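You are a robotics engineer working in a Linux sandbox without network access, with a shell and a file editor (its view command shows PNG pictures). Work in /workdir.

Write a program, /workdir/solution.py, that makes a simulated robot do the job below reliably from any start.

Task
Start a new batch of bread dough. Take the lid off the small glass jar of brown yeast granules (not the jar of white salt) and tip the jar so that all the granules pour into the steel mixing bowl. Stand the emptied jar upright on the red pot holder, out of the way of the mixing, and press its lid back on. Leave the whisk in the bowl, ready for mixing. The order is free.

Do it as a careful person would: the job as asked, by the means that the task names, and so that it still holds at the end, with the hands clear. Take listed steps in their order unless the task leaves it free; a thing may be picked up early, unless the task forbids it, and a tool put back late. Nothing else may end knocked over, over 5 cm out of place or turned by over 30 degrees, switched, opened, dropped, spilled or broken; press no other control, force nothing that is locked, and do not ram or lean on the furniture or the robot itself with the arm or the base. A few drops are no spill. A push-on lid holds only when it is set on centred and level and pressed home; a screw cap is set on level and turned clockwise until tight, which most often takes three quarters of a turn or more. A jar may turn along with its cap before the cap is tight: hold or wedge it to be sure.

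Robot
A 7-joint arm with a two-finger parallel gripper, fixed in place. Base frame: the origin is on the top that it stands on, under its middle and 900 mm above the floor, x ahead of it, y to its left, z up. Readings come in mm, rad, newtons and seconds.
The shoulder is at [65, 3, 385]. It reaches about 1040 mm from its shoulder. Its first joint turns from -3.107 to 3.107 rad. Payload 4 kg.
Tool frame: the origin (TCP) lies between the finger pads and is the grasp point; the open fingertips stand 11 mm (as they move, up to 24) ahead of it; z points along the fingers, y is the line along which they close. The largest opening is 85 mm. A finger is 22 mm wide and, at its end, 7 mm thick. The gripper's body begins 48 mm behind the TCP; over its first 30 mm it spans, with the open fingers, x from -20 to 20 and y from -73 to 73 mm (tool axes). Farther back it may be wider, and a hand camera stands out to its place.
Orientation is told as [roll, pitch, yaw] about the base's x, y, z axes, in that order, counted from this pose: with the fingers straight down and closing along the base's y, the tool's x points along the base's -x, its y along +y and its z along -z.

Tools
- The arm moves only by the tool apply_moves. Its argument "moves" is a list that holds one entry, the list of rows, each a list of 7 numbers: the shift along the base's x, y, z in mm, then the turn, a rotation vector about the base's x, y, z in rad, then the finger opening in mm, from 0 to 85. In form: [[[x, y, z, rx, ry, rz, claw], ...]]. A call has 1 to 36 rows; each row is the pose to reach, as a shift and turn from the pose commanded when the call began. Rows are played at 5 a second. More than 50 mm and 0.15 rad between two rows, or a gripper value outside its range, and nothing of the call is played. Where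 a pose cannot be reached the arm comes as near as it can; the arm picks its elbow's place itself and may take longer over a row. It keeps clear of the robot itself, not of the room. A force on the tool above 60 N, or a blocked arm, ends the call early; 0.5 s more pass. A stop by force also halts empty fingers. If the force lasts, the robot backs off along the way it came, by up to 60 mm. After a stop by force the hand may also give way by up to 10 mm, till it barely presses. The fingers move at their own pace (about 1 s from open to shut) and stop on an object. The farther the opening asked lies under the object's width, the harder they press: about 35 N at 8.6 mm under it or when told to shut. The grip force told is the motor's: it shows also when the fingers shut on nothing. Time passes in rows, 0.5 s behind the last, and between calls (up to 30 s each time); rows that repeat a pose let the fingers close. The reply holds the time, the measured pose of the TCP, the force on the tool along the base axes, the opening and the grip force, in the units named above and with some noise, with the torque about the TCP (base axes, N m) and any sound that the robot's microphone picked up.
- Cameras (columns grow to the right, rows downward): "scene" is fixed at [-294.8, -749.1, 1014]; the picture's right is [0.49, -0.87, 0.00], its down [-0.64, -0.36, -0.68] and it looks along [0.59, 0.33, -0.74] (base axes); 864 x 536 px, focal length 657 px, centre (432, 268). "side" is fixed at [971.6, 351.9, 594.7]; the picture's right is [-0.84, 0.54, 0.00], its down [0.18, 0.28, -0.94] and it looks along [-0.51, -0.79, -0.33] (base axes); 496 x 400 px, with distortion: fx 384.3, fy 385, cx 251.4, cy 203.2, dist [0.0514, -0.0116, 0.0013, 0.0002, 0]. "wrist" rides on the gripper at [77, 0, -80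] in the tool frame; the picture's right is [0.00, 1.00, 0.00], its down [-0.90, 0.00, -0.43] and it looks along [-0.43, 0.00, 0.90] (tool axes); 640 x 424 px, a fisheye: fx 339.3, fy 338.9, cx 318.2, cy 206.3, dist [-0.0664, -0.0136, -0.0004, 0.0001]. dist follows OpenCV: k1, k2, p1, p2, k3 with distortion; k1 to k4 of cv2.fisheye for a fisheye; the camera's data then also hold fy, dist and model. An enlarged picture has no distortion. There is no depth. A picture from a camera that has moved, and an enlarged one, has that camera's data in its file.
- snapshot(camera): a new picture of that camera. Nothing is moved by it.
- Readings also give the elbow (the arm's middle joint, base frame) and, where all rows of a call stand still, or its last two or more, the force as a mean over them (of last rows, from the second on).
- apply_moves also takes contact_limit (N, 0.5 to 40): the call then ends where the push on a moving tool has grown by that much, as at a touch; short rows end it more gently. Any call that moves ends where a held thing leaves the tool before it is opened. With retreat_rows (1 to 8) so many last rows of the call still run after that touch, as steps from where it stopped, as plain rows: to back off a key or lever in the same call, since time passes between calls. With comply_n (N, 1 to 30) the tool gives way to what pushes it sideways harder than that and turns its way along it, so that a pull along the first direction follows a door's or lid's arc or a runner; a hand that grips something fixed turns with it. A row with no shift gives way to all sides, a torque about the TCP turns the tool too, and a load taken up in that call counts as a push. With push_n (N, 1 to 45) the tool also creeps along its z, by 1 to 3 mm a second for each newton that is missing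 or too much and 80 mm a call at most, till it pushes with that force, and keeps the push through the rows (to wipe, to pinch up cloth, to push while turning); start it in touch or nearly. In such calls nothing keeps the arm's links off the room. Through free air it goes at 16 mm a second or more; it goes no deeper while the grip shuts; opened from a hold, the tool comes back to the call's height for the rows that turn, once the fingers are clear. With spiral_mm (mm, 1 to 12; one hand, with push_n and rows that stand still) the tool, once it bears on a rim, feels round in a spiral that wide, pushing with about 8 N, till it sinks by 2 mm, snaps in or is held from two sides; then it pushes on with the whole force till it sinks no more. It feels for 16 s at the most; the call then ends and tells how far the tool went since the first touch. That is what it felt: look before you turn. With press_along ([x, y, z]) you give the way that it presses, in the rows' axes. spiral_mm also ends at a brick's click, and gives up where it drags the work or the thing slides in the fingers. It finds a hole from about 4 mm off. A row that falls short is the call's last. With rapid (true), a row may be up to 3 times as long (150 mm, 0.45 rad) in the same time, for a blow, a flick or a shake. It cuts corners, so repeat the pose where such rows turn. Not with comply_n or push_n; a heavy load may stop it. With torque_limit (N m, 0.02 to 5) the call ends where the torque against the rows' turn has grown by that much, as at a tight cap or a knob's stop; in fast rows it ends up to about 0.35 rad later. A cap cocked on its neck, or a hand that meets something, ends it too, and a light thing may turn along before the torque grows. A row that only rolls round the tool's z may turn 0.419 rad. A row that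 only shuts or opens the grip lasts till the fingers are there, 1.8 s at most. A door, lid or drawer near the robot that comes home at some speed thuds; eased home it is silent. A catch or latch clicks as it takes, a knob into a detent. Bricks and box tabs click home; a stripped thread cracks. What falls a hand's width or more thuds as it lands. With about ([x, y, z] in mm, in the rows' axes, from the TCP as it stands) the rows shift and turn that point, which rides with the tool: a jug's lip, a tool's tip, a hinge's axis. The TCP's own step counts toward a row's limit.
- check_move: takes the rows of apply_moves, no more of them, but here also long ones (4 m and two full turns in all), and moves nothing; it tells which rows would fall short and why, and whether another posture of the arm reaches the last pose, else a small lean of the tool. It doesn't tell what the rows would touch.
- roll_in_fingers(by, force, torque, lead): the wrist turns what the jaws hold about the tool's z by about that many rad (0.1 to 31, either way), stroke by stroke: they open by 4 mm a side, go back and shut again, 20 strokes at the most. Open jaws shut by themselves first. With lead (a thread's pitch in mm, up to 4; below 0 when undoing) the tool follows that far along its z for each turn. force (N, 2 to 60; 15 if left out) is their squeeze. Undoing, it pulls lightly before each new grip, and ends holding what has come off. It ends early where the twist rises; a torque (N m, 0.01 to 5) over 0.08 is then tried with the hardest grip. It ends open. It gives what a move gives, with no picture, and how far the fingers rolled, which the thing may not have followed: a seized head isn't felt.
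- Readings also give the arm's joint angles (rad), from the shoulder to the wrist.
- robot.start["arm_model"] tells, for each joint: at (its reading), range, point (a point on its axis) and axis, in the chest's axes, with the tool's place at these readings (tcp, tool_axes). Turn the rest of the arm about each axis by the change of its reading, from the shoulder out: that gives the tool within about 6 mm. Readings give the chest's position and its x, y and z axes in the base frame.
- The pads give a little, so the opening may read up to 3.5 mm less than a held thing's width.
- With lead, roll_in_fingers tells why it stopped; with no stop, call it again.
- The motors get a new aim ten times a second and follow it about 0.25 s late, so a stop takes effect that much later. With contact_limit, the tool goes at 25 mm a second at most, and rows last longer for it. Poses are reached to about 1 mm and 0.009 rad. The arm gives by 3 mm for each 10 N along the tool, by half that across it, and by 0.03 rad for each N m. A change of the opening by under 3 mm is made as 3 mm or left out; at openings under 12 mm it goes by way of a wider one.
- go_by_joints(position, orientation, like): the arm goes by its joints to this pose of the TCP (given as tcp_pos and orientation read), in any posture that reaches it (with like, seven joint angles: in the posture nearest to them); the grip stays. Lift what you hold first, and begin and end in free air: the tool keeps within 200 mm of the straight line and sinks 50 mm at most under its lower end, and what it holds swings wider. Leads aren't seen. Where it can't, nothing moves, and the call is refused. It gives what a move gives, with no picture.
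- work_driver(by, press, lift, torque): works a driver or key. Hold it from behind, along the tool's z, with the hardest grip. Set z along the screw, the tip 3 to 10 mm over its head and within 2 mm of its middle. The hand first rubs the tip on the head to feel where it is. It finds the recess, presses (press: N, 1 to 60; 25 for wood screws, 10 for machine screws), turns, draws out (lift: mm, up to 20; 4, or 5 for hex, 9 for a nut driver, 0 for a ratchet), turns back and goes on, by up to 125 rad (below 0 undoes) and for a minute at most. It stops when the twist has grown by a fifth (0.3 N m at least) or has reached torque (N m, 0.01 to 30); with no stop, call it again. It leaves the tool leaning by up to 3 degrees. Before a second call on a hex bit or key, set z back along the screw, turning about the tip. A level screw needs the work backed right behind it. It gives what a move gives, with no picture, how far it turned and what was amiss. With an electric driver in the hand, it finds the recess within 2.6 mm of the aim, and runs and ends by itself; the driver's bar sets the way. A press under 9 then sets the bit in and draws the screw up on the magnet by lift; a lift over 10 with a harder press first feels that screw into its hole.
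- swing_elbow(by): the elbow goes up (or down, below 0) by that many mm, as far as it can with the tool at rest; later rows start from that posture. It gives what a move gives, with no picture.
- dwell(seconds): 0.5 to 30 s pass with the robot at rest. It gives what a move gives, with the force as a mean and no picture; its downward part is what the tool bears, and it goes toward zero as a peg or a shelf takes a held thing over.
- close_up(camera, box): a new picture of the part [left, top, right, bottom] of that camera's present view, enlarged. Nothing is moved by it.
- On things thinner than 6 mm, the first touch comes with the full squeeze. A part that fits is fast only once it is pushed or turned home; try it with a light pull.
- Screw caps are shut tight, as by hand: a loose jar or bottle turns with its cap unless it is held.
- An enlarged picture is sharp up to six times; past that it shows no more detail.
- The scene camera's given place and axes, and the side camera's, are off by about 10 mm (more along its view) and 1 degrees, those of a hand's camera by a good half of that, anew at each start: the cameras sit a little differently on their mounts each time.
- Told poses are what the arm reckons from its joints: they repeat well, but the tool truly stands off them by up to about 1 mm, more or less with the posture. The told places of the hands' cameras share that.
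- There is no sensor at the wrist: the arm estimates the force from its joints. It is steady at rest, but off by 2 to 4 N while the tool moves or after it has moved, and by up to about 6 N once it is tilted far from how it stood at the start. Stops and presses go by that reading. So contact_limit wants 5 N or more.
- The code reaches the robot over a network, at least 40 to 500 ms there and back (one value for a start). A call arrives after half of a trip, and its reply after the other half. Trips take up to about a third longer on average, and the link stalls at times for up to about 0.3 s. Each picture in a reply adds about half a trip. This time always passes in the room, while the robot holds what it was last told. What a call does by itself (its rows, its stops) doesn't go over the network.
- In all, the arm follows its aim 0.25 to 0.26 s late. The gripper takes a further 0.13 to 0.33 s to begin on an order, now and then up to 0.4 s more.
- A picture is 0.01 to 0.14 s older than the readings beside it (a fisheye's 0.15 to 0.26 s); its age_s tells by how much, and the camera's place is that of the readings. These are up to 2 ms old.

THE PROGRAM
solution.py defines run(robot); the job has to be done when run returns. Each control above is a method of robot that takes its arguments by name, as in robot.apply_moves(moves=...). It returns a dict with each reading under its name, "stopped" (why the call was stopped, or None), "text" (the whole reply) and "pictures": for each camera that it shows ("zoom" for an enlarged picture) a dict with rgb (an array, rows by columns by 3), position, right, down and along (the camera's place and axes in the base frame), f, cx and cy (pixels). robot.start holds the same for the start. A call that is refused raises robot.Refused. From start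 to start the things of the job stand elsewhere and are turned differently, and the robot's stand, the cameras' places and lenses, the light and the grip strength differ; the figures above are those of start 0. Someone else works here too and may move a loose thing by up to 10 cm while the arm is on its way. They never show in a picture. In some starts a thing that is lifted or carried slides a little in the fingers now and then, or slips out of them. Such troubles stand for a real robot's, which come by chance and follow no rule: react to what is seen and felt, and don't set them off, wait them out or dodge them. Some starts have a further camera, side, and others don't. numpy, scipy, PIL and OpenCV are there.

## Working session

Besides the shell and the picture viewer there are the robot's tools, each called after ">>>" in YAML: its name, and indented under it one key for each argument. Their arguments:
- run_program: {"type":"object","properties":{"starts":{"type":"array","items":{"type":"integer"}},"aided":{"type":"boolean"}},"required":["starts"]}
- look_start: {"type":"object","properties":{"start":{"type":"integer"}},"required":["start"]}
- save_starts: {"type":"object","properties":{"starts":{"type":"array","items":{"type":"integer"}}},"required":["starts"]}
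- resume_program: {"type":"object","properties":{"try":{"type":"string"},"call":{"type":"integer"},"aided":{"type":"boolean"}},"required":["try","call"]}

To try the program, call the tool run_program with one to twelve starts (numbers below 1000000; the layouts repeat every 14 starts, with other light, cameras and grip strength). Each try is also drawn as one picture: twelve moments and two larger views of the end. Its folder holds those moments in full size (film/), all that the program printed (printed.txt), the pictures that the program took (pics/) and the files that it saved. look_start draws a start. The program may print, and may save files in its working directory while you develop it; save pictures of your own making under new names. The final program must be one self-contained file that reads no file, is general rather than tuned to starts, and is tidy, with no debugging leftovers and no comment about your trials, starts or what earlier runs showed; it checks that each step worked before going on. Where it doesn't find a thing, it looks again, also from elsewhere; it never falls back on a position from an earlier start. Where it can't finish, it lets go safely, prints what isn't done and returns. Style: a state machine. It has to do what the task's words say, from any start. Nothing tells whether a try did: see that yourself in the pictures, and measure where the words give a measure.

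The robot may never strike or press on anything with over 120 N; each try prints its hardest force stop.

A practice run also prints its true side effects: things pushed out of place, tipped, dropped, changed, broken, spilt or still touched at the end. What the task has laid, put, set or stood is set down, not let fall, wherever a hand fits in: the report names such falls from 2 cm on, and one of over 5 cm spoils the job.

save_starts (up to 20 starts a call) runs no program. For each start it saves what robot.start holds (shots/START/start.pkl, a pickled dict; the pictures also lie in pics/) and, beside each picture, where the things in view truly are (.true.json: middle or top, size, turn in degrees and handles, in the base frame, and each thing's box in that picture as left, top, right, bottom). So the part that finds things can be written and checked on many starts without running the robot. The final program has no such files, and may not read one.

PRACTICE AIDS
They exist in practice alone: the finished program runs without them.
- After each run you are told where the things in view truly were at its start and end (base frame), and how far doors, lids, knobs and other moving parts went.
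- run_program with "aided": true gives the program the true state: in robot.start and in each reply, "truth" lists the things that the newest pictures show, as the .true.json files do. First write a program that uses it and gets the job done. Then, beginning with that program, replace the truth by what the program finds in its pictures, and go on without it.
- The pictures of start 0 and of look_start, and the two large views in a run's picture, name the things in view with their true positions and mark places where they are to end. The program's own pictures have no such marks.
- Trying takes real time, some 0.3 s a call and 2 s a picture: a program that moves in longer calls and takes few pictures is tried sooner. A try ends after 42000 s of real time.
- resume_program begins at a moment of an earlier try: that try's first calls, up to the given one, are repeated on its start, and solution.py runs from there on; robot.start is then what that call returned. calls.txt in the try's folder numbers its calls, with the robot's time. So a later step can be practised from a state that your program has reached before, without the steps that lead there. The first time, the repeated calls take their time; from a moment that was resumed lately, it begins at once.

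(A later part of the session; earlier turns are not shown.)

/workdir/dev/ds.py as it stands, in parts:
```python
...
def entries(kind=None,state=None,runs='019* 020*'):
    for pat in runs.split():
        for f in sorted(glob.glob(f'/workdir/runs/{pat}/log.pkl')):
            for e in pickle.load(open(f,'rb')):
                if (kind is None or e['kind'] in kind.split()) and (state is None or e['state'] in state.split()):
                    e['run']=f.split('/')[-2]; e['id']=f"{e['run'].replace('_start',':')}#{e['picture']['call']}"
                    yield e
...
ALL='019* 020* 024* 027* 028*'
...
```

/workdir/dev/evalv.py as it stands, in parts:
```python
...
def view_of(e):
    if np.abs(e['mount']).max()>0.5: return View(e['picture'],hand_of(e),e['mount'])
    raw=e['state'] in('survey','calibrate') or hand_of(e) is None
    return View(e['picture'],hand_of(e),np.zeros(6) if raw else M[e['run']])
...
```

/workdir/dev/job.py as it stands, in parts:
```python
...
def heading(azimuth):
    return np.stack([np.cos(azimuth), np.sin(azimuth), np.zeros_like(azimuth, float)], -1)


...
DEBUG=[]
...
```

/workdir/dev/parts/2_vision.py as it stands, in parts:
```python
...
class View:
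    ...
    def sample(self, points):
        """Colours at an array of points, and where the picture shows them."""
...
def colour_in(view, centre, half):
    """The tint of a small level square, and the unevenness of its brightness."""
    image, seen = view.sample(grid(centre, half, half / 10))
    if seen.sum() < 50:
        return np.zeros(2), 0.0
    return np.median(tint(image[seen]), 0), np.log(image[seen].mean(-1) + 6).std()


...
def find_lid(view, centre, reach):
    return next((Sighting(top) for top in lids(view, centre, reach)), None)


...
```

```bash
cd /workdir/dev && python3 -c "
from evalv import *
for e in entries('find_lid','set_lid',ALL):
    v=view_of(e); job.DEBUG.clear(); find_lid(v,e['centre'],e['reach']); centre=job.DEBUG[0][1]
    ring = heading(np.linspace(0, 2 * np.pi, 60))[:, None]
    image, seen = v.sample(centre + ring * np.array([18, 23, 28, 42, 45, 48])[:, None])
    inner, outer = image[seen.all(1), :3].mean(1), image[seen.all(1), 3:].mean(1)
    print(e['id'],seen.all(1).sum(),np.median((inner - outer) @ [0, 1, -1] / (inner[:, 1] + 1)).round(2),colour_in(v,centre,20)[0]*100,round(colour_in(v,centre,20)[1],2),job.DEBUG[0][2].round(2))
"
```

```text
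019:4#87 41 0.26 [ 9.5 36.7] 0.04 1.0
020:101#87 33 0.38 [19.8 46.1] 0.04 1.0
020:103#87 34 0.3 [23.9 53.3] 0.21 0.99
020:104#86 22 0.35 [17.6 44.6] 0.14 0.99
020:105#85 40 0.34 [22.8 53.2] 0.08 1.0
020:106#87 40 0.28 [18.6 42.6] 0.05 1.0
020:107#87 33 0.36 [21.6 50.1] 0.11 0.95
020:108#87 25 0.37 [23.  47.9] 0.08 0.95
020:110#85 39 0.32 [22.1 49.1] 0.07 1.0
020:99#87 23 0.36 [18.4 45.3] 0.03 1.0
024:100#137 39 0.36 [16.2 38.8] 0.03 0.98
024:102#135 40 0.36 [22.2 48.3] 0.07 1.0
024:104#90 23 0.35 [17.5 44.4] 0.15 0.93
024:105#91 40 0.34 [22.8 53. ] 0.09 1.0
024:109#135 33 0.33 [19.7 43.1] 0.06 1.0
024:110#89 40 0.33 [22.1 49.4] 0.07 1.0
024:98#136 40 0.38 [15.2 41.8] 0.06 0.99
027:112#121 39 0.38 [23.7 48.8] 0.08 0.98
028:100#101 39 0.36 [16.2 39. ] 0.03 0.99
028:104#99 24 0.36 [17.5 44.6] 0.16 0.93
028:105#99 40 0.33 [22.7 52.9] 0.09 1.0
028:110#99 40 0.32 [22.3 49.8] 0.07 0.99
028:111#120 25 0.38 [ 7.7 29.1] 0.11 0.97
028:99#101 23 0.36 [18.4 45.5] 0.03 0.98
```

```bash
cd /workdir; ls; ls dev dev/parts; wc -l dev/parts/*; cat dev/parts/1_model.py
```

```text
dev
pics
runs
shots
solution.py
start0
dev:
__pycache__
aided.py
build.sh
calib.py
ds.py
ed.py
ev2.py
ev3.py
evalv.py
job.py
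kin0.py
lib0.py
maskvis.py
mont.py
motion.py
parts
parts_v1
plan0.py
salt.py
tr.py
vis_edges.py
wev.py
wexp.py
wexp2.py
wprof.py
wvis.py

dev/parts:
1_model.py
2_vision.py
3_planning.py
4_job.py
  201 dev/parts/1_model.py
  396 dev/parts/2_vision.py
  190 dev/parts/3_planning.py
  576 dev/parts/4_job.py
 1363 total
"""Start a batch of bread dough: yeast into the bowl, jar closed on the pot holder, whisk in the bowl.

The program is a state machine (class Job). Each state looks for its thing just before it handles it,
and checks its result before it names the next state. Lengths are in mm, angles in rad, all in the
base frame unless a comment says otherwise.
"""
from collections import Counter
from dataclasses import dataclass
from itertools import cycle, product

import cv2
import numpy as np
from scipy.optimize import least_squares
from scipy.spatial.transform import Rotation

# The things of the job
JAR_RADIUS, JAR_HEIGHT = 34.3, 74.0
LID_RADIUS, LID_HEIGHT, LID_FLANGE = 35.0, 26.0, 16.0
CLOSED_HEIGHT = JAR_HEIGHT + LID_FLANGE
PAD_HEIGHT, PAD_SIDE = 12.0, 182.0
BOWL_RADIUS, BOWL_HEIGHT = 125.0, 125.0
BOWL_SPHERE_RADIUS, BOWL_SPHERE_HEIGHT = 121.0, 110.0
HANDLE_RADIUS, HANDLE_HALF, HANDLE_HEIGHT = 10.5, 60.0, 14.0
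WHISK_MIDDLE, HEAD_AT, HEAD_RADIUS, WHISK_RISE = 70.0, 195.0, 28.0, 0.065  # from the middle of the handle

# The robot
SHOULDER = np.array([60.0, 0.0, 385.0])
UPPER_ARM, FOREARM, HAND = 420.8, 314.3, 309.5
WRIST_NEAR, WRIST_FAR, WRIST_BEND, MAX_TWIST = 250.0, 733.0, 2.04, 2.7
SHOULDER_MOMENT = 3.58  # kg m that the shoulder carries without sagging
STAND = np.array([[-100.0, -155.0, 0.0], [118.0, 200.0, 110.0]])
CAMERA = np.array([77.0, 0.0, -80.0])  # tool frame
OPEN, SHUT, WHISK_OPENING = 85.0, 0.0, 38.0
LOOK_DOWN = 0.445  # the hand's tilt at which its camera looks straight down
SIDE_GRIP = np.radians(60)
FLICK_RADIUS = 530.0  # of the wrist, at which the arm lifts most briskly
TRAVEL_HEIGHT, WHISK_LIFT = 235.0, 160.0
JAR_SLIDE = 48.0  # so far the jar can slide down in the fingers and still be held

UP = np.array([0.0, 0.0, 1.0])
ZERO_POSE = np.diag([-1.0, 1.0, -1.0])


class Trouble(Exception):
    """A step did not work. The message says what was seen or felt."""


# ---------------------------------------------------------------- geometry

def turn(vector):
    return Rotation.from_rotvec(vector).as_matrix()


def turn_between(R_from, R_to):
    return Rotation.from_matrix(R_to @ R_from.T).as_rotvec()


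def wrap(angle):
    return (angle + np.pi) % (2 * np.pi) - np.pi


def heading(azimuth):
    return np.stack([np.cos(azimuth), np.sin(azimuth), np.zeros_like(azimuth, float)], -1)


def at(point, z):
    return np.array([point[0], point[1], z], float)


def apart(a, b):
    """Horizontal distance."""
    return np.hypot(a[..., 0] - b[..., 0], a[..., 1] - b[..., 1])


def polar(point):
    """Distance and azimuth from the arm's first axis."""
    return apart(point, SHOULDER), np.arctan2(point[..., 1] - SHOULDER[1], point[..., 0] - SHOULDER[0])


def hand_axes(azimuth, tilt, roll=0.0):
    """Tool axes with the fingers tilted from straight down toward an azimuth and the camera on top."""
    return turn([0, 0, azimuth]) @ turn([0, -tilt, 0]) @ np.diag([1.0, -1.0, -1.0]) @ turn([0, 0, roll])


def tip_ahead(opening):
    return np.interp(opening, [0, 40, 70, 85], [24, 23.5, 19, 11])


def tip_drop(R, opening):
    """How far the lowest corner of the fingertips lies under the TCP."""
    return -tip_ahead(opening) * R[2, 2] + 11 * abs(R[2, 0]) + (opening / 2 + 7) * abs(R[2, 1])


def line(p0, R0, p1, R1, step, angle):
    spin = turn_between(R0, R1)
    n = max(1, int(np.ceil(max(np.linalg.norm(p1 - p0) / step, np.linalg.norm(spin) / angle))))
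    return [(p0 + (p1 - p0) * i / n, turn(spin * i / n) @ R0) for i in range(1, n + 1)]


def arc(p0, R0, p1, R1, step, angle):
    """A path on which the wrist goes round the first axis, so that it stays within reach."""
    (r0, a0), (r1, a1) = polar(p0 - HAND * R0[:, 2]), polar(p1 - HAND * R1[:, 2])
    start = turn(-a0 * UP) @ R0
    spin = turn_between(start, turn(-a1 * UP) @ R1)

    def pose(t):
        azimuth = a0 + t * wrap(a1 - a0)
        R = turn(azimuth * UP) @ turn(t * spin) @ start
        return at(SHOULDER + (r0 + t * (r1 - r0)) * heading(azimuth) + HAND * R[:, 2], p0[2] + t * (p1[2] - p0[2])), R

    samples = [pose(t) for t in np.linspace(0, 1, 21)]
    pace = max(max(np.linalg.norm(q - p) / step, np.linalg.norm(turn_between(R, S)) / angle)
               for (p, R), (q, S) in zip(samples, samples[1:]))
    return [pose(t) for t in np.linspace(0, 1, int(20 * pace) + 2)[1:]]


# ---------------------------------------------------------------- what the arm can do

def elbow_up(p, R):
    """First, second and fourth joint with the elbow on top, and the span from shoulder to wrist."""
    wrist = p - HAND * R[..., 2] - SHOULDER
    radius = np.hypot(wrist[..., 0], wrist[..., 1])
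    span = np.hypot(radius, wrist[..., 2])
    d = np.clip(span, 120.0, UPPER_ARM + FOREARM - 0.1)
    q1 = np.arctan2(wrist[..., 1], wrist[..., 0])
    q2 = np.arctan2(radius, wrist[..., 2]) - np.arccos((UPPER_ARM**2 + d * d - FOREARM**2) / (2 * UPPER_ARM * d))
    q4 = np.pi - np.arccos((UPPER_ARM**2 + FOREARM**2 - d * d) / (2 * UPPER_ARM * FOREARM))
    return q1, q2, q4, span


def postures(p, R):
    """The two sets of joint angles for a pose with the elbow on top. They differ in how the wrist is bent."""
    q1, q2, q4, _ = elbow_up(p, R)
    rest = (turn([0, 0, q1]) @ turn([0, q2 + q4, 0])).T @ R @ np.diag([-1.0, -1.0, 1.0])
    a, b, c = np.arctan2(rest[1, 2], rest[0, 2]), np.arccos(np.clip(rest[2, 2], -1, 1)), np.arctan2(rest[2, 1], -rest[2, 0])
    return np.array([[q1, q2, 0, q4, -a, b, -c], [q1, q2, 0, q4, wrap(np.pi - a), -b, wrap(np.pi - c)]])


def best_posture(poses):
    """The joint angles in which to begin a path so that the wrist is least twisted on it, and that twist."""
    all_postures = [postures(p, R) for p, R in poses]
    options = []
    for first in all_postures[0]:
        q, twist = first, np.zeros(2)
        for both in all_postures:
            q = q + min(wrap(both - q), key=np.linalg.norm)
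            twist = np.maximum(twist, np.abs(q[[4, 6]]))
        options.append((first, twist))
    first, twist = min(options, key=lambda option: option[1] @ [1, 0.6] + 10 * (option[1].max() > MAX_TWIST))
    return first, twist.max()


def reach_margin(p, R, load=0.1):
    """About how many mm a pose lies within the arm's reach, the wrist's range and the shoulder's strength."""
    q1, q2, q4, span = elbow_up(p, R)
    fingers, outward = R[..., 2], heading(q1)
    forearm = np.sin(q2 + q4)[..., None] * outward + np.cos(q2 + q4)[..., None] * UP
    bend = np.arccos(np.clip((forearm * fingers).sum(-1), -1, 1))
    moment = ((2.19 + 0.42 * load) * np.sin(q2) + (1.01 + 0.31 * load) * np.sin(q2 + q4)
              + (0.36 + 0.31 * load) * (fingers * outward).sum(-1))
    off_axis = np.minimum(polar(p - HAND * fingers)[0] - 230, polar(p)[0] - 195)
    return np.min([WRIST_FAR - span, span - WRIST_NEAR, off_axis, 200 * (WRIST_BEND - bend),
                   240 * (SHOULDER_MOMENT - moment)], 0)


def lifted(p, R, z):
    """A position raised to at least z and drawn in as far as the arm's reach needs."""
    p = at(p, max(p[2], z))
    wrist = p - HAND * R[:, 2] - SHOULDER
    radius, allowed = np.hypot(*wrist[:2]), np.sqrt(max((WRIST_FAR - 15) ** 2 - wrist[2] ** 2, 0.0))
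    return p - at(wrist, 0) * max(0.0, 1 - allowed / radius)


def hand_spheres(opening):
    """Spheres (x, y, z, radius in the tool frame) that cover the fingers, the hand, its cameras and the wrist."""
    h = opening / 2
    fingers = [(h + 4, 10, 12), (h + 7, -12, 14), (0.55 * h + 29, -42, 20), (0.3 * h + 35, -66, 21)]
    spheres = [(0, side * y, z, r) for y, z, r in fingers for side in (1, -1)]
    spheres += [(0, 0, -85, 42), (0, 0, -120, 42)] + [(0, 0, -z, 48) for z in (160, 200, 240, 280, 310)]
    spheres += [(82, 0, -90, 24), (55, 0, -110, 15), (58, 25, -167, 28), (58, -25, -167, 28),
                (-45, 0, -98, 22), (-45, 0, -125, 22)]
    return np.array(spheres, float)


@dataclass
class Obstacles:
    """The bowl and upright cylinders (place, radius, height). The robot's stand always counts."""
    bowl: np.ndarray
    posts: tuple = ()

    def gap(self, p, R, spheres):
        """The least gap between the spheres of a hand at one or many poses and the obstacles."""
        centres = p[..., None, :] + np.einsum("...ij,kj->...ki", R, spheres[:, :3])
        rho, z = apart(centres, self.bowl), centres[..., 2]
        gaps = [np.hypot(rho - BOWL_RADIUS, z - (BOWL_HEIGHT - 4)) - 5,
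                np.where(z < BOWL_HEIGHT, np.abs(np.hypot(rho, z - BOWL_SPHERE_HEIGHT) - BOWL_SPHERE_RADIUS), np.inf),
                np.linalg.norm(centres - np.clip(centres, *STAND), axis=-1),
                np.where(spheres[:, 2] < -50, z, np.inf)]
        gaps += [np.hypot(np.maximum(apart(centres, place) - radius, 0), np.maximum(z - height, 0))
                 for place, radius, height in self.posts]
        return (np.min(gaps, 0) - spheres[:, 3]).min(-1)
```

```bash
cd /workdir; cat dev/parts/2_vision.py
```

```text
# ---------------------------------------------------------------- pictures

@dataclass
class Sighting:
    place: np.ndarray
    azimuth: float = 0.0


def best_sighting(found):
    """Of pairs of a score and a sighting."""
    return max(found, key=lambda pair: pair[0])[1] if found else None


class View:
    """A picture and its camera. A hand camera's mount error (shift, turn in the tool frame) is taken out."""

    def __init__(self, picture, hand=None, mount=np.zeros(6)):
        self.picture, self.hand = picture, hand  # hand: TCP, tool axes and opening
        self.doubt = 0.0 if mount.any() else 32.0  # how far off the camera's told place may be along its view
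        tool = hand[1] if hand else np.eye(3)
        self.origin = np.array(picture["position"], float) + tool @ mount[:3]
        self.axes = turn(tool @ mount[3:]) @ np.column_stack([picture[k] for k in ("right", "down", "along")])

    def pixels(self, points):
        picture = self.picture
        x, y, z = np.moveaxis((points - self.origin) @ self.axes, -1, 0)
        if picture.get("model") == "fisheye":
            off_axis = np.hypot(x, y) + 1e-9
            theta = np.minimum(np.arctan2(off_axis, z), 1.4)
            scale = theta * np.polyval([*picture["dist"][::-1], 1], theta**2) / off_axis
        else:
            scale = 1 / np.maximum(z, 1e-3)
        return picture["cx"] + picture["f"] * x * scale, picture["cy"] + picture.get("fy", picture["f"]) * y * scale

    def hidden(self, points):
        """Where the hand is in the way."""
        tcp, tool, opening = self.hand
        origin, rays = (self.origin - tcp) @ tool, (points - self.origin) @ tool
        hidden, margin = False, 3 + self.doubt / 4
        for x, tip in [(x, tip_ahead(opening) + margin) for x in (-13, -4, 4, 13)] + [(22, -30)]:
            share = (x - origin[0]) / np.minimum(rays[..., 0], -1e-6)
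            y, z = np.abs(origin[1] + share * rays[..., 1]), origin[2] + share * rays[..., 2]
            inner = np.interp(z, [-52, -48, -30], [-1, opening / 2 - 15 - margin, opening / 2 - margin])
            outer = opening / 2 + margin + np.interp(z, [-45, -25, -10], [39, 27, 11])
            hidden |= (share < 1) & (z < tip) & (y > inner) & (y < outer)
        return hidden

    def sample(self, points):
        """Colours at an array of points, and where the picture shows them."""
        rgb = np.asarray(self.picture["rgb"])
        u, v = (np.clip(c, -10, 5000).astype(np.float32) for c in self.pixels(points))
        seen = (u > 1) & (v > 1) & (u < rgb.shape[1] - 2) & (v < rgb.shape[0] - 2)
        if self.picture.get("model") == "fisheye":
            seen &= np.hypot(u - self.picture["cx"], v - self.picture["cy"]) < 0.93 * self.picture["f"]
        if self.hand:
            seen &= ~self.hidden(points)
        return cv2.remap(rgb.astype(np.float32), u, v, cv2.INTER_LINEAR, borderMode=cv2.BORDER_REPLICATE), seen

    def grain(self, point):
        """The size of a pixel at a point."""
        return np.linalg.norm(point - self.origin) / self.picture["f"]

    def box(self, point, half):
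        """The part of the picture round a point, for a close-up."""
        u, v = self.pixels(point)
        size = half / self.grain(point)
        rows, columns = np.shape(self.picture["rgb"])[:2]
        return [int(max(u - size, 0)), int(max(v - size, 0)), int(min(u + size, columns)), int(min(v + size, rows))]


def grid(centre, half, mm, axes=np.eye(3)):
    """Points of a square on a plane (the first two axes), as rows by columns by 3."""
    steps = mm * np.arange(-round(half / mm), round(half / mm) + 1)
    return centre + steps[None, :, None] * axes[:, 0] + steps[:, None, None] * axes[:, 1]


def blur(image, sigma):
    if np.iscomplexobj(image):
        return blur(image.real, sigma) + 1j * blur(image.imag, sigma)
    return cv2.GaussianBlur(image, (0, 0), sigma)


def tint(image):
    """Red against green and green against blue, as logarithms, so that brightness drops out."""
    logs = np.log(image + 6)
    return np.stack([logs[..., 0] - logs[..., 1], logs[..., 1] - logs[..., 2]], -1)


def slopes(image):
    """The gradient of the logarithm as x + iy. Its square is the same for dark-to-light and light-to-dark."""
    logs = blur(np.log(image + 10), 0.8)
    return cv2.Sobel(logs, -1, 1, 0, scale=0.125) + 1j * cv2.Sobel(logs, -1, 0, 1, scale=0.125)


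def all_edges(image, seen):
    """Squared normals of a picture's edges. A clear edge has length 1, whatever its contrast."""
    slope = slopes(image)
    energy = (np.abs(slope)**2).sum(-1)
    return (slope**2).sum(-1) / (energy + 0.008**2 + 3 * np.median(energy[seen]))


def streaks(image, seen):
    """The same for thin lines alone: where the brightness goes up and down, not just up."""
    slope = slopes(image.mean(-1))
    energy = (blur(np.abs(slope), 2.0) - np.abs(blur(slope, 2.0)))**2
    direction = blur(slope**2, 1.2) / (blur(np.abs(slope)**2, 1.2) + 1e-9)
    return direction * energy / (energy + 0.002**2 + 4 * np.median(energy[seen]))


class Patch:
    """A level square of the scene as a view shows it. Edges are found at full sharpness and averaged over cells of mm."""

    def __init__(self, view, centre, half, mm, find_edges=all_edges):
        self.mm, self.points = mm, grid(centre, half, mm)
        size, pool = len(self.points), max(1, round(mm / max(view.grain(centre), 1.0)))
        steps = mm * ((np.arange(size * pool) + 0.5) / pool - size / 2)
        image, seen = view.sample(centre + np.stack(np.broadcast_arrays(steps, steps[:, None], 0.0), -1))
        seen = cv2.erode(np.float32(seen), np.ones((5, 5)))
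        edges = seen * (find_edges(image, seen > 0) if seen.any() else 0j)
        self.image, self.seen, real, imaginary = (cv2.resize(np.float32(a), (size, size), interpolation=cv2.INTER_AREA)
                                                  for a in (image, seen, edges.real, edges.imag))
        self.edges = real + 1j * imaginary

    def read(self, field, spots):
        """A field's values at rows of spots (x + iy)."""
        cells = np.complex64(spots - complex(*self.points[0, 0, :2])) / self.mm
        return cv2.remap(field, cells.real.copy(), cells.imag.copy(), cv2.INTER_LINEAR)

    def along(self, spots, normals):
        """For each row of spots: how well the edges there have these normals, their strength, and the share that shows."""
        real, imaginary, seen = np.moveaxis(self.read(np.dstack([self.edges.real, self.edges.imag, self.seen]), spots), -1, 0)
        return ((real - 1j * imaginary) * normals**2).real.mean(-1), np.hypot(real, imaginary).mean(-1), seen.mean(-1)

    def match(self, field, spots, values, least):
        """How well a field agrees with values at spots (x + iy), at each place. The least share of them must show."""
        half = int(np.abs(spots).max() / self.mm) + 3
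        kernel = np.zeros((2 * half + 1, 2 * half + 1), complex)
        np.add.at(kernel, tuple(np.rint(np.array([spots.imag, spots.real]) / self.mm).astype(int) + half), values)
        kernel /= np.abs(kernel).sum()
        real, imaginary, shown = (cv2.filter2D(np.float32(a), -1, blur(np.float32(k), 0.5), borderType=cv2.BORDER_CONSTANT)
                                  for a, k in ((field.real, kernel.real), (field.imag, kernel.imag), (self.seen, np.abs(kernel))))
        return (real + imaginary) / np.sqrt(np.maximum(shown, least)) * (shown > least)

    def rings(self, *radii, least=0.4):
        normals = np.exp(1j * np.linspace(0, 2 * np.pi, 720, endpoint=False))
        return self.match(self.edges, np.outer(radii, normals).ravel(), np.tile(normals**2, len(radii)), least)

    def within(self, reach):
        return apart(self.points, self.points[len(self.points) // 2, len(self.points) // 2]) <= reach

    def peaks(self, score, reach, floor, count=4):
        """The best places (with their scores) within reach of the middle."""
        top = (score == cv2.dilate(score, np.ones((9, 9)))) & (score > floor) & self.within(reach)
        return sorted(zip(self.points[top], score[top]), key=lambda peak: -peak[1])[:count]


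def fit_rim(view, centre, radius, spread, depth=0.0):
    """Fits a level circle to the outline of a disc so deep. Returns its centre and the share of the outline that fits."""
    normals = heading(np.linspace(0, 2 * np.pi, 120, endpoint=False))
    for span in (spread, 0.6 * spread, 0.4 * spread):
        step = min(max(view.grain(centre) / 2, 0.2), span / 6)
        offsets = step * np.arange(-round(span / step) - 3, round(span / step) + 4)
        rim = centre + radius * normals
        rim[:, 2] -= depth * (((view.origin - rim) * normals).sum(-1) > 0)
        image, seen = view.sample(rim[:, None] + offsets[:, None] * normals[:, None])
        slope = np.gradient(cv2.GaussianBlur(np.log(image + 10), (0, 0), 1.2, sigmaY=0.7), axis=1)[:, 3:-3]
        strength = np.linalg.norm(slope - 0.6 * slope.mean(-1, keepdims=True), axis=-1)
        weights = (strength / (strength.max(1, keepdims=True) + 1e-9))**6
        edge, seen = weights @ offsets[3:-3] / (weights.sum(1) + 1e-9), seen.all(1)
        if seen.sum() < 30:
            return centre, 0.0
        rays = rim - view.origin
        effect = np.c_[normals[:, :2], -(rays * normals).sum(-1) / rays[:, 2]][seen]
        tolerance = max(0.5, 0.5 * view.grain(centre))
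        fit = least_squares(lambda x: np.r_[effect @ x - edge[seen], 0.02 * x], np.zeros(3), loss="cauchy", f_scale=tolerance)
        centre = centre + fit.x
    return centre, np.mean(np.abs(fit.fun[:-3]) < 1.5 * tolerance)


def colour_in(view, centre, half):
    """The tint of a small level square, and the unevenness of its brightness."""
    image, seen = view.sample(grid(centre, half, half / 10))
    if seen.sum() < 50:
        return np.zeros(2), 0.0
    return np.median(tint(image[seen]), 0), np.log(image[seen].mean(-1) + 6).std()


def plain_wood(view, centre):
    """Whether a lid-sized disc is even in colour, and yellower than what lies round it. A glass is not."""
    ring = heading(np.linspace(0, 2 * np.pi, 60))[:, None]
    image, seen = view.sample(centre + ring * np.array([18, 23, 28, 42, 45, 48])[:, None])
    if seen.all(1).sum() < 10:
        return False
    inner, outer = image[seen.all(1), :3].mean(1), image[seen.all(1), 3:].mean(1)
    (red, yellow), uneven = colour_in(view, centre, 20)
    return np.median((inner - outer) @ [0, 1, -1] / (inner[:, 1] + 1)) > 0.1 and uneven < 0.2 and abs(red) < 0.9 * yellow


def lids(view, centre, reach):
    """The centres of the plain wooden discs at about the height of the centre, the clearest first."""
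    step, found = 0.055 * (view.origin[2] - centre[2]), []
    for rise in step * np.arange(-(view.doubt // step), view.doubt // step + 1):
        patch = Patch(view, centre + rise * UP, reach + 45, np.clip(view.grain(centre), 1.2, 2.2))
        for place, score in patch.peaks(patch.rings(LID_RADIUS - 0.8, LID_RADIUS + 0.8), reach + abs(rise), 0.25, 5):
            top, share = fit_rim(view, place, LID_RADIUS, 4 + view.grain(place), LID_FLANGE)
            DEBUG.append((score,top,share))
            if share > 0.58 and abs(top[2] - centre[2]) < 6 + step + view.doubt and plain_wood(view, top):
                found.append((share + score, top))
    return [top for _, top in sorted(found, key=lambda lid: -lid[0])]


def find_lid(view, centre, reach):
    return next((Sighting(top) for top in lids(view, centre, reach)), None)


def find_closed_jar(view, centre, reach):
    """A lid at a jar's height. Where the view shows the jar's side, what is in it must be brown."""
    for top in lids(view, centre, reach):
        toward = at(view.origin - top, 0)
        slanting = np.linalg.norm(toward) > 0.4 * (view.origin[2] - top[2])
        side = top - (CLOSED_HEIGHT - 14) * UP + 18 * toward / np.linalg.norm(toward)
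        DEBUG.append((colour_in(view, side, 8)[0].sum()/colour_in(view, top, 20)[0].sum(),top,slanting))
        if not slanting or colour_in(view, side, 8)[0].sum() > 0.55 * colour_in(view, top, 20)[0].sum():
            return Sighting(top)
    return None


def find_open_jar(view, centre, reach):
    """The faint rings of a glass's rim and foot, one above the other."""
    mm = np.clip(view.grain(centre), 0.5, 2.0)
    rim, foot = (Patch(view, centre - drop * UP, reach + 45, mm) for drop in (0, JAR_HEIGHT - 5))
    score = 0.6 * rim.rings(JAR_RADIUS - 3, JAR_RADIUS, JAR_RADIUS + 0.4) + 0.4 * foot.rings(JAR_RADIUS - 3, JAR_RADIUS)
    for place, s in rim.peaks(score, reach, 0.05):
        DEBUG.append((s,place))
    return next((Sighting(place) for place, _ in rim.peaks(score, reach, 0.28) if not plain_wood(view, place)), None)


def granules_left(view, rim):
    """Tan specks on the floor of a jar that stands on red."""
    floor = grid(rim - (JAR_HEIGHT - 7) * UP, JAR_RADIUS, 0.25)
    image, inside = view.sample(floor)[0], apart(floor, rim) < JAR_RADIUS - 3
    red, yellow = np.moveaxis(tint(blur(image, 1.5)), -1, 0)
    usual = colour_in(view, at(rim, PAD_HEIGHT), 60)[0]
    DEBUG.append((np.sum(inside & (red < 0.6 * usual[0]) & (yellow > usual[1] + 0.15)) * 0.25**2,usual))
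    return np.sum(inside & (red < 0.6 * usual[0]) & (yellow > usual[1] + 0.15)) * 0.25**2 > 2.0


DEBUG=[]
def redness(image):
    return tint(image) @ np.float32([1, -1])


def find_pad(view, centre, reach):
    """A red square with round corners."""
    patch = Patch(view, centre, reach + 150, 3.0 if reach < 200 else 6.0)
    red = patch.seen * np.clip(8 * (redness(patch.image) - 0.3), -1, 1)
    x, y, _ = grid(np.zeros(3), 125, 1.5).reshape(-1, 3).T
    outside = np.hypot(*np.maximum(np.abs([x, y]) - PAD_SIDE / 2 + 28, 0)) - 28
    spots, values = (x + 1j * y)[outside < 22], -np.sign(outside[outside < 22])
    found = [(score, Sighting(place, azimuth)) for azimuth in np.radians(np.arange(0, 90, 5))
             for place, score in patch.peaks(patch.match(red, spots * np.exp(1j * azimuth), values, 0.35), reach, 0.5, 1)]
    return best_sighting(found)


def find_bowl(view, centre, reach):
    """The two edges of a wide rim, round something grey and shiny."""
    patch = Patch(view, centre, reach + 150, 2.0 if reach < 200 else 4.0)
    for place, score in patch.peaks(patch.rings(121, 123, 130, 132, least=0.4), reach, 0.35):
        tone, uneven = colour_in(view, place, 85)
        DEBUG.append((score,place,tone*100,uneven))
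        if np.abs(tone).max() < 0.25 and uneven > 0.15:
            return Sighting(place)
    return None


def strip(x0, x1, y0, y1):
    """Spots (x + iy) that fill a box, and the normals of streaks along x."""
    spots = (np.linspace(x0, x1, 10)[:, None] + 1j * np.linspace(y0, y1, 4)).ravel()
    return spots, np.full(len(spots), 1j)


def whisk_parts():
    """Spots (x + iy, from the middle of the handle, the head toward x) and edge normals of the whisk's parts and surroundings."""
    def wires(x0, x1, shares, beside=0.0):
        x = np.linspace(x0, x1, 10)
        outline = [np.interp(x + dx, [60, 100, 140, 175, 200, 218, 228, 233], [3, 11, 21.5, 27, 26, 20, 11, 0]) for dx in (0, -2, 2)]
        normals = np.exp(1j * np.arctan2(4 * np.sign(shares)[:, None], -np.outer(np.abs(shares), outline[2] - outline[1])))
        return (x + 1j * np.outer(shares, outline[0]) + beside * normals).ravel(), normals.ravel()

    return [strip(-52, 58, -8, 8), wires(65, 130, [-0.8, -0.3, 0.3, 0.8]), wires(130, 215, [0.5, 0.75, 0.95]),
            wires(130, 215, [-0.5, -0.75, -0.95]), wires(215, 232, [-0.95, 0.95], -2),
            strip(-52, 90, 17, 29), strip(-52, 90, -29, -17), wires(110, 215, [1.0], 11), wires(110, 215, [-1.0], 11),
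            strip(-90, -66, -8, 8), strip(243, 265, -12, 12)]


def whisk_scores(patch, handles, azimuths):
    """Each part of the whisk must have its streaks, the surroundings must not, and the handle must be grey.

    Less is asked of a whisk whose head is hidden. Returns the scores and what is asked of them.
    """
    spin, parts = np.exp(1j * azimuths)[:, None], whisk_parts()
    fit, strength, shown = np.swapaxes([patch.along(handles[:, None] + spots * spin, normals * spin) for spots, normals in parts], 0, 1)
    weakest = (fit + 0.4 * (1 - shown))[:4].min(0)
    colour = np.linalg.norm(patch.read(tint(patch.image), handles[:, None] + parts[0][0] * spin).mean(1), axis=-1)
    scores = ([1.0, 0.6, 0.5, 0.5, 0.25] @ fit[:5] - [0.25, 0.25, 0.2, 0.2, 0.15, 0.15] @ (fit + strength)[5:]
              + 0.8 * weakest - 3 * np.maximum(colour - 0.15, 0))
    return scores, 0.8 + 0.4 * shown[2:4].mean(0)


def handle_offset(view, handle, azimuth):
    """How far to the left of a guess the handle lies: across it the brightness bends sharply, beside it it does not."""
    image, _ = view.sample(grid(at(handle, HANDLE_HEIGHT), 40, 0.5, turn(azimuth * UP)))
    profile = blur(np.log(image.mean(-1) + 10), 1.5).mean(1)
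    bends = np.sqrt(np.abs(np.gradient(np.gradient(profile))))
    shifts = np.arange(-16, 17)
    return 0.5 * shifts[np.argmax([bends @ np.clip(27 - np.abs(np.arange(-80, 81) - shift), 0, 6) for shift in shifts])]


def find_whisk(view, centre, reach):
    """Any bundle of streaks may be the handle. The best guesses are shifted and turned until they fit best."""
    patch = Patch(view, centre, reach + 180, 2.0 if reach < 200 else 3.0, streaks)
    bundles = blur(patch.edges, 9 / patch.mm)
    likely = np.flatnonzero((np.abs(bundles) > 0.1) & patch.within(reach + WHISK_MIDDLE) & (polar(patch.points)[0] < 960))
    likely = likely[::len(likely) // 6000 + 1]
    handles = np.tile(patch.points.reshape(-1, 3)[likely] @ [1, 1j, 0], 2)
    azimuths = np.add.outer([0, np.pi], np.angle(-bundles.flat[likely]) / 2).ravel()
    near = np.abs(handles + WHISK_MIDDLE * np.exp(1j * azimuths) - complex(*centre[:2])) < reach
    if not near.any():
        return None
    handles, azimuths = handles[near], azimuths[near]
    forward, left, spin = np.array(list(product((-1, 0, 1), repeat=3))).T
    for keep, step in ((200, 6.0), (60, 4.0), (30, 2.5), (10, 1.5), (10, 0.8)):
        best = np.argsort(-whisk_scores(patch, handles, azimuths)[0])[:keep, None]
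        handles = (handles[best] + step * (2 * forward + 1j * left) * np.exp(1j * azimuths[best])).ravel()
        azimuths = (azimuths[best] + step / 100 * spin).ravel()
    scores, asked = whisk_scores(patch, handles, azimuths)
    best = scores.argmax()
    DEBUG.append((scores[best],asked[best]))
    if scores[best] < asked[best]:
        return None
    handle, azimuth = at([handles[best].real, handles[best].imag], centre[2]), azimuths[best]
    offset = handle_offset(view, handle, azimuth)
    handle, azimuth = handle + offset * heading(azimuth + np.pi / 2), azimuth - offset / HEAD_AT
    return Sighting(handle + WHISK_MIDDLE * heading(azimuth), azimuth)


def whisk_in_bowl(view, rim):
    """Whether a handle with two straight edges leads from the bowl's rim to a bundle of wires in it."""
    outlines, wires = (Patch(view, rim + 5 * UP, 160, 2.0, find_edges) for find_edges in (all_edges, streaks))
    place, skew = (np.radians(a).reshape(-1, 1) for a in np.meshgrid(np.arange(0, 360, 1.0), np.arange(-36, 37, 3)))
    spin, crossing = np.exp(1j * (place + skew)), complex(*rim[:2]) + BOWL_RADIUS * np.exp(1j * place)
    parts = [(outlines, strip(-50, -8, 5, 11)), (outlines, strip(-50, -8, -11, -5)), (wires, strip(-125, -70, -6, 6))]
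    fits = [patch.along(crossing + spots * spin, normals * spin)[0] for patch, (spots, normals) in parts]
    DEBUG.append((np.min(fits, 0).max(),))
    return np.min(fits, 0).max() > 0.3


class FreeWood:
    """Where the counter is bare wood, like that round a given place, and no known thing lies."""
    MM, HALF = 4.0, 440.0

    def __init__(self, view, place, posts):
        self.points = grid(at(place, 0), self.HALF, self.MM)
        image, seen = view.sample(self.points)
        colour = tint(blur(image, 1.0))
        distance = apart(self.points, place)
        usual = np.median(colour[seen & (distance > 45) & (distance < 85)], 0)
        wood = seen & (np.linalg.norm(colour - usual, axis=-1) < 0.5 * np.linalg.norm(usual))
        wood = cv2.medianBlur(wood.astype(np.uint8), 5)
        for centre, radius, _ in posts:
            wood[apart(self.points, centre) < radius] = 0
        wood[[0, -1]] = wood[:, [0, -1]] = 0
        self.clear = self.MM * cv2.distanceTransform(wood, cv2.DIST_L2, 5)

    def room(self, places):
        """How far the places are from anything that is not bare wood."""
        cell = np.clip(np.rint((places - self.points[0, 0])[:, :2] / self.MM).astype(int), 0, len(self.clear) - 1)
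        return self.clear[cell[:, 1], cell[:, 0]]

    def spots(self, room):
        return self.points[::3, ::3][self.clear[::3, ::3] > room]


def fit_mount(measures, lid):
    """The wrist camera's mount error and the misfit (mm), from several sightings of one lid."""
    def misfit(x):
        errors = [x[:3] / 30, x[3:6] / 0.035]
        for view, place in measures:
            true = View(view.picture, view.hand, x[:6])
            errors.append((true.origin + true.axes @ view.axes.T @ (place - view.origin) - [*x[6:], lid[2]]) * [1, 1, 0.3])
        return np.concatenate(errors)

    fit = least_squares(misfit, np.r_[np.zeros(6), lid[:2]], x_scale=[1, 1, 1, 0.005, 0.005, 0.005, 1, 1])
    return fit.x[:6], np.abs(fit.fun[6:]).max()
```

```bash
cd /workdir; cat dev/parts/3_planning.py
```

```text
# ---------------------------------------------------------------- planning

def best_of(plans, complaint):
    """The plan (merit, ...) with the highest merit, without that."""
    plans = [plan for plan in plans if np.isfinite(plan[0])]
    if not plans:
        raise Trouble(complaint)
    return max(plans, key=lambda plan: plan[0])[1:]


def viewpoint(target, height, tilt, azimuth):
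    """A reachable pose, near the wanted tilt and azimuth, whose wrist camera looks at a target from so far above."""
    radial = polar(target)[1]
    changes = sorted(product(np.arange(0, 0.8, 0.1), np.arange(-2.4, 2.5, 0.3)), key=lambda c: 4 * c[0] + abs(c[1]))
    for steeper, swing in changes:
        R = hand_axes(azimuth + swing, tilt + steeper)
        p = target + height * (UP - np.tan(tilt + steeper - LOOK_DOWN) * heading(azimuth + swing)) - R @ CAMERA
        if reach_margin(p, R, 0.3) > 20 and abs(wrap(azimuth + swing - radial)) < 2.3:
            return p, R
    raise Trouble("no viewpoint is within reach")


def plan_upright(point, tilt, obstacles, near=None):
    """The best azimuth for taking or leaving a round thing with the TCP at a point, and its merit."""
    radial = polar(point)[1]
    azimuths = radial + np.radians(np.arange(-130, 131, 10))
    R = np.array([hand_axes(a, tilt) for a in azimuths])
    p = np.tile(point, (len(R), 1))
    reach = np.minimum(reach_margin(p, R, 0.3), reach_margin(p + 110 * UP, R, 0.3))
    gap = np.min([obstacles.gap(p + rise * UP, R, hand_spheres(OPEN)) for rise in (0, 35, 70)], 0)
    merit = np.minimum(reach, 80) / 4 + np.minimum(gap, 30) - 8 * np.abs(azimuths - radial)
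    if near is not None:
        merit -= 3 * np.abs(wrap(near - radial) - (azimuths - radial))
    merit[(reach < 5) | (gap < 4)] = -np.inf
    best = merit.argmax()
    return azimuths[best], merit[best]


def plan_parking(free, jar, tilt, obstacles, near):
    """A free spot for the lid, and the hand's azimuth there."""
    spots = free.spots(LID_RADIUS + 8)
    spots = spots[(apart(spots, jar) > 100) & (polar(spots)[0] > 300) & (polar(spots)[0] < 760)]
    liking = np.minimum(free.room(spots), 65) + np.minimum(apart(spots, jar), 140) / 2 - apart(spots, jar) / 8
    plans = []
    for i in np.argsort(-liking)[:120:3]:
        azimuth, merit = plan_upright(at(spots[i], 33), tilt, obstacles, near)
        plans.append((merit + liking[i], spots[i], azimuth))
    return best_of(plans, "there is no free spot for the lid")


def plan_standing(pad, obstacles, near):
    """A spot for the jar, as near the pot holder's middle as the hand and the lid allow, and the hand's azimuth."""
    plans = []
    for offset, side in [(0, 0)] + list(product((12, 24, 44), np.arange(0, 6.2, np.pi / 4))):
        spot = at(pad + offset * heading(polar(pad)[1] + side), PAD_HEIGHT)
        if all(apart(spot, place) > radius + JAR_RADIUS + 4 for place, radius, _ in obstacles.posts):
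            azimuth, merit = plan_upright(spot + 40 * UP, SIDE_GRIP, obstacles, near)
            plans.append((merit + plan_upright(spot + 98 * UP, LOOK_DOWN, obstacles)[1] - offset / 2, spot, azimuth))
    return best_of(plans, "the jar cannot be stood on the pot holder")


def plan_pour(bowl, foot, axes):
    """Poses that roll the jar (its foot and axes given in the tool frame) mouth down, low over the bowl."""
    azimuth = polar(bowl)[1]
    across = -np.cross(UP, heading(azimuth))
    ring = LID_RADIUS * heading(np.linspace(0, 2 * np.pi, 24, endpoint=False))
    mouth = foot + (ring + JAR_HEIGHT * UP) @ axes.T
    jar = np.vstack([mouth, foot + ring @ axes.T, foot + (ring - JAR_SLIDE * UP) @ axes.T])
    spheres = np.vstack([hand_spheres(70), np.c_[jar, np.zeros(len(jar))]])
    heights, beyond = np.arange(330.0, 60.0, -2.0), np.arange(15.0, -150.0, -1.0)
    rolls, poses, lows = np.radians(np.arange(0, 166, 3)), [], []
    for roll in rolls:
        R = hand_axes(azimuth + 0.15, np.interp(roll, [0, 1.0], [SIDE_GRIP, np.radians(80)]), roll)
        rim = mouth @ R.T
        weights = np.exp((rim @ across) / 40 - (rim[:, 2] - rim[:, 2].min()) / 4)
        lip = weights @ rim / weights.sum()
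        places = at(bowl - 20 * across - lip, 190) + beyond[:, None] * heading(azimuth)
        reached = reach_margin(places, R, 0.3) > 0
        if not reached.any() or (roll > 1 and beyond[reached.argmax()] < -88):
            raise Trouble("the bowl is out of reach")
        p = at(places[reached.argmax()], 0)
        blocked = Obstacles(bowl).gap(p + heights[:, None] * UP, R, spheres) < 16
        poses.append((p, R))
        lows.append(max(heights[blocked.argmax() - 1] if blocked.any() else 0, 110 - lip[2]))
    lows = np.where(rolls < 0.7, np.max(lows), lows)
    return [(at(p, np.max(lows - 80 * np.abs(rolls - roll))), R) for roll, (p, R) in zip(rolls, poses)]


@dataclass
class Whisk:
    """A whisk that lies on the counter: the middle of its handle and the azimuth of its head."""
    handle: np.ndarray
    azimuth: float

    @property
    def axes(self):
        return turn(self.azimuth * UP) @ turn([0, -WHISK_RISE, 0])

    def point(self, along):
        return at(self.handle, HANDLE_HEIGHT) + along * self.axes[:, 0]

    def posts(self):
        return [(self.point(s), 14 if s < 110 else 30, 28 if s < 110 else 56) for s in range(-60, 220, 30)]


@dataclass
class WhiskGrip:
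    """A pose that takes the whisk, and where the whisk (handle, axes) then is in the tool frame."""
    p: np.ndarray
    R: np.ndarray
    handle: np.ndarray
    axes: np.ndarray
    merit: float

    def pose_for(self, handle, axes):
        R = axes @ self.axes.T
        return handle - R @ self.handle, R

    def way_to(self, p, R):
        """The posture in which to take the whisk so as to bring it to a pose, and the wrist's twist on the way."""
        height = max(p[2] + WHISK_LIFT, TRAVEL_HEIGHT)
        over = arc(lifted(self.p, self.R, height), self.R, lifted(p, R, height), R, 90.0, 0.2)
        return best_posture([(self.p, self.R), *over, (p, R)])


def whisk_grips(whisk, obstacles):
    """The grips on the handle that the arm can reach, the best first."""
    grips = []
    for along in (-35, -5, 28):
        for tilt in np.radians(np.arange(-45, 46, 9)):
            leaned = []
            for lean in np.radians([0, 8, -8, 14, -14, 20, -20]):
                both = [turn(lean * heading(whisk.azimuth)) @ hand_axes(whisk.azimuth, tilt, roll) for roll in (0, np.pi)]
                R = min(both, key=lambda S: abs(best_posture([(whisk.point(along), S)])[0][6]))
                depth = (tip_drop(R, WHISK_OPENING - 4) + 2 - whisk.point(along)[2]) / -R[2, 2]
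                p = whisk.point(along) - max(depth, 8) * R[:, 2]
                reach = min(reach_margin(p, R), reach_margin(p + 70 * UP, R))
                gap = min(obstacles.gap(p + rise * UP, R, hand_spheres(opening))
                          for rise, opening in ((0, WHISK_OPENING), (40, OPEN), (75, OPEN)))
                if depth < 20 and reach > 6 and gap > 8:
                    merit = min(reach, 25) / 2 + min(gap, 20) / 2 - 8 * abs(tilt) - 30 * abs(lean) - max(depth - 16, 0)
                    leaned.append(WhiskGrip(p, R, R.T @ (whisk.point(0) - p), R.T @ whisk.axes, merit))
            grips += sorted(leaned, key=lambda grip: -grip.merit)[:1]
    return sorted(grips, key=lambda grip: -grip.merit)


def plan_whisk_in_bowl(grip, obstacles):
    """The best way to lay the held whisk head down in the bowl, its handle on the rim.

    Returns (merit, grip, TCP, tool axes), or None if the hand does not fit or reach.
    """
    climb, azimuth, roll = (np.radians(a).ravel() for a in np.meshgrid([28, 40, 52], range(0, 360, 10), range(-80, 81, 10)))
    out, height = 84 * np.sin(climb), BOWL_SPHERE_HEIGHT - 84 * np.cos(climb)
    slope = np.arctan2(BOWL_HEIGHT + 15 - height, BOWL_RADIUS - 1 + out)
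    axes = Rotation.from_euler("ZYX", np.c_[azimuth, slope, roll]).as_matrix()
    handle = at(obstacles.bowl, 0) + out[:, None] * heading(azimuth) + height[:, None] * UP - HEAD_AT * axes[:, :, 0]
    p, R = grip.pose_for(handle, axes)
    reach = np.minimum(reach_margin(p, R), reach_margin(p + 110 * UP, R))
    keep = np.flatnonzero((reach > 8) & (R[:, 2, 0] > -0.35))
    if len(keep) == 0:
        return None
    gap = np.min([obstacles.gap(p[keep] + rise * UP - back * R[keep, :, 2], R[keep], hand_spheres(WHISK_OPENING))
                  for rise, back in ((0, 0), (30, 0), (60, 0), (10, 40))], 0)
    merit = np.minimum(reach[keep], 30) / 2 + np.minimum(gap, 20) - 5 * np.abs(roll[keep]) - 16 * climb[keep]
    for i in [i for i in np.argsort(-merit) if gap[i] > 10][:12]:
        k = keep[i]
        twist = grip.way_to(p[k], R[k])[1]
        if twist < MAX_TWIST:
            return merit[i] + grip.merit - 8 * max(twist - 1.8, 0), grip, p[k], R[k]
    return None


def plan_whisk_nearer(grips, whisk, free, obstacles):
    """Ways (merit, grip, TCP, tool axes) to lay the whisk on free wood, near enough for an upright grip."""
    spots = free.spots(25)
    spots = spots[(polar(spots)[0] > 380) & (polar(spots)[0] < 720)]
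    plans = []
    for grip, spin in product(grips if len(spots) else [], np.radians(np.arange(-140, 141, 10))):
        azimuths = polar(spots)[1] + whisk.azimuth - polar(whisk.handle)[1] + spin
        room = np.min([free.room(spots + along * heading(azimuths)) - (14 if along < 110 else HEAD_RADIUS)
                       for along in range(-60, 200, 32)], 0)
        R = Rotation.from_rotvec((azimuths - whisk.azimuth)[:, None] * UP).as_matrix()
        p, R = spots + R @ (grip.p - at(whisk.handle, 0)), R @ grip.R
        reach = np.min([reach_margin(p, R), reach_margin(p + 110 * UP, R), 700 - polar(spots - 35 * heading(azimuths))[0]], 0)
        merit = np.minimum(room, 30) + np.minimum(reach, 40) / 4 - 4 * abs(spin) + grip.merit / 2
        merit[(room < 4) | (reach < 8) | (apart(spots, obstacles.bowl) < 215)] = -np.inf
        gaps = {i: obstacles.gap(p[i], R[i], hand_spheres(OPEN)) for i in np.argsort(-merit)[:3] if np.isfinite(merit[i])}
        plans += [(merit[i] + min(gap, 30) / 2, grip, p[i], R[i]) for i, gap in gaps.items() if gap > 10]
    plans = sorted(plans, key=lambda plan: -plan[0])[:40]
    return [plan for plan in plans if plan[1].way_to(*plan[2:])[1] < MAX_TWIST]
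```

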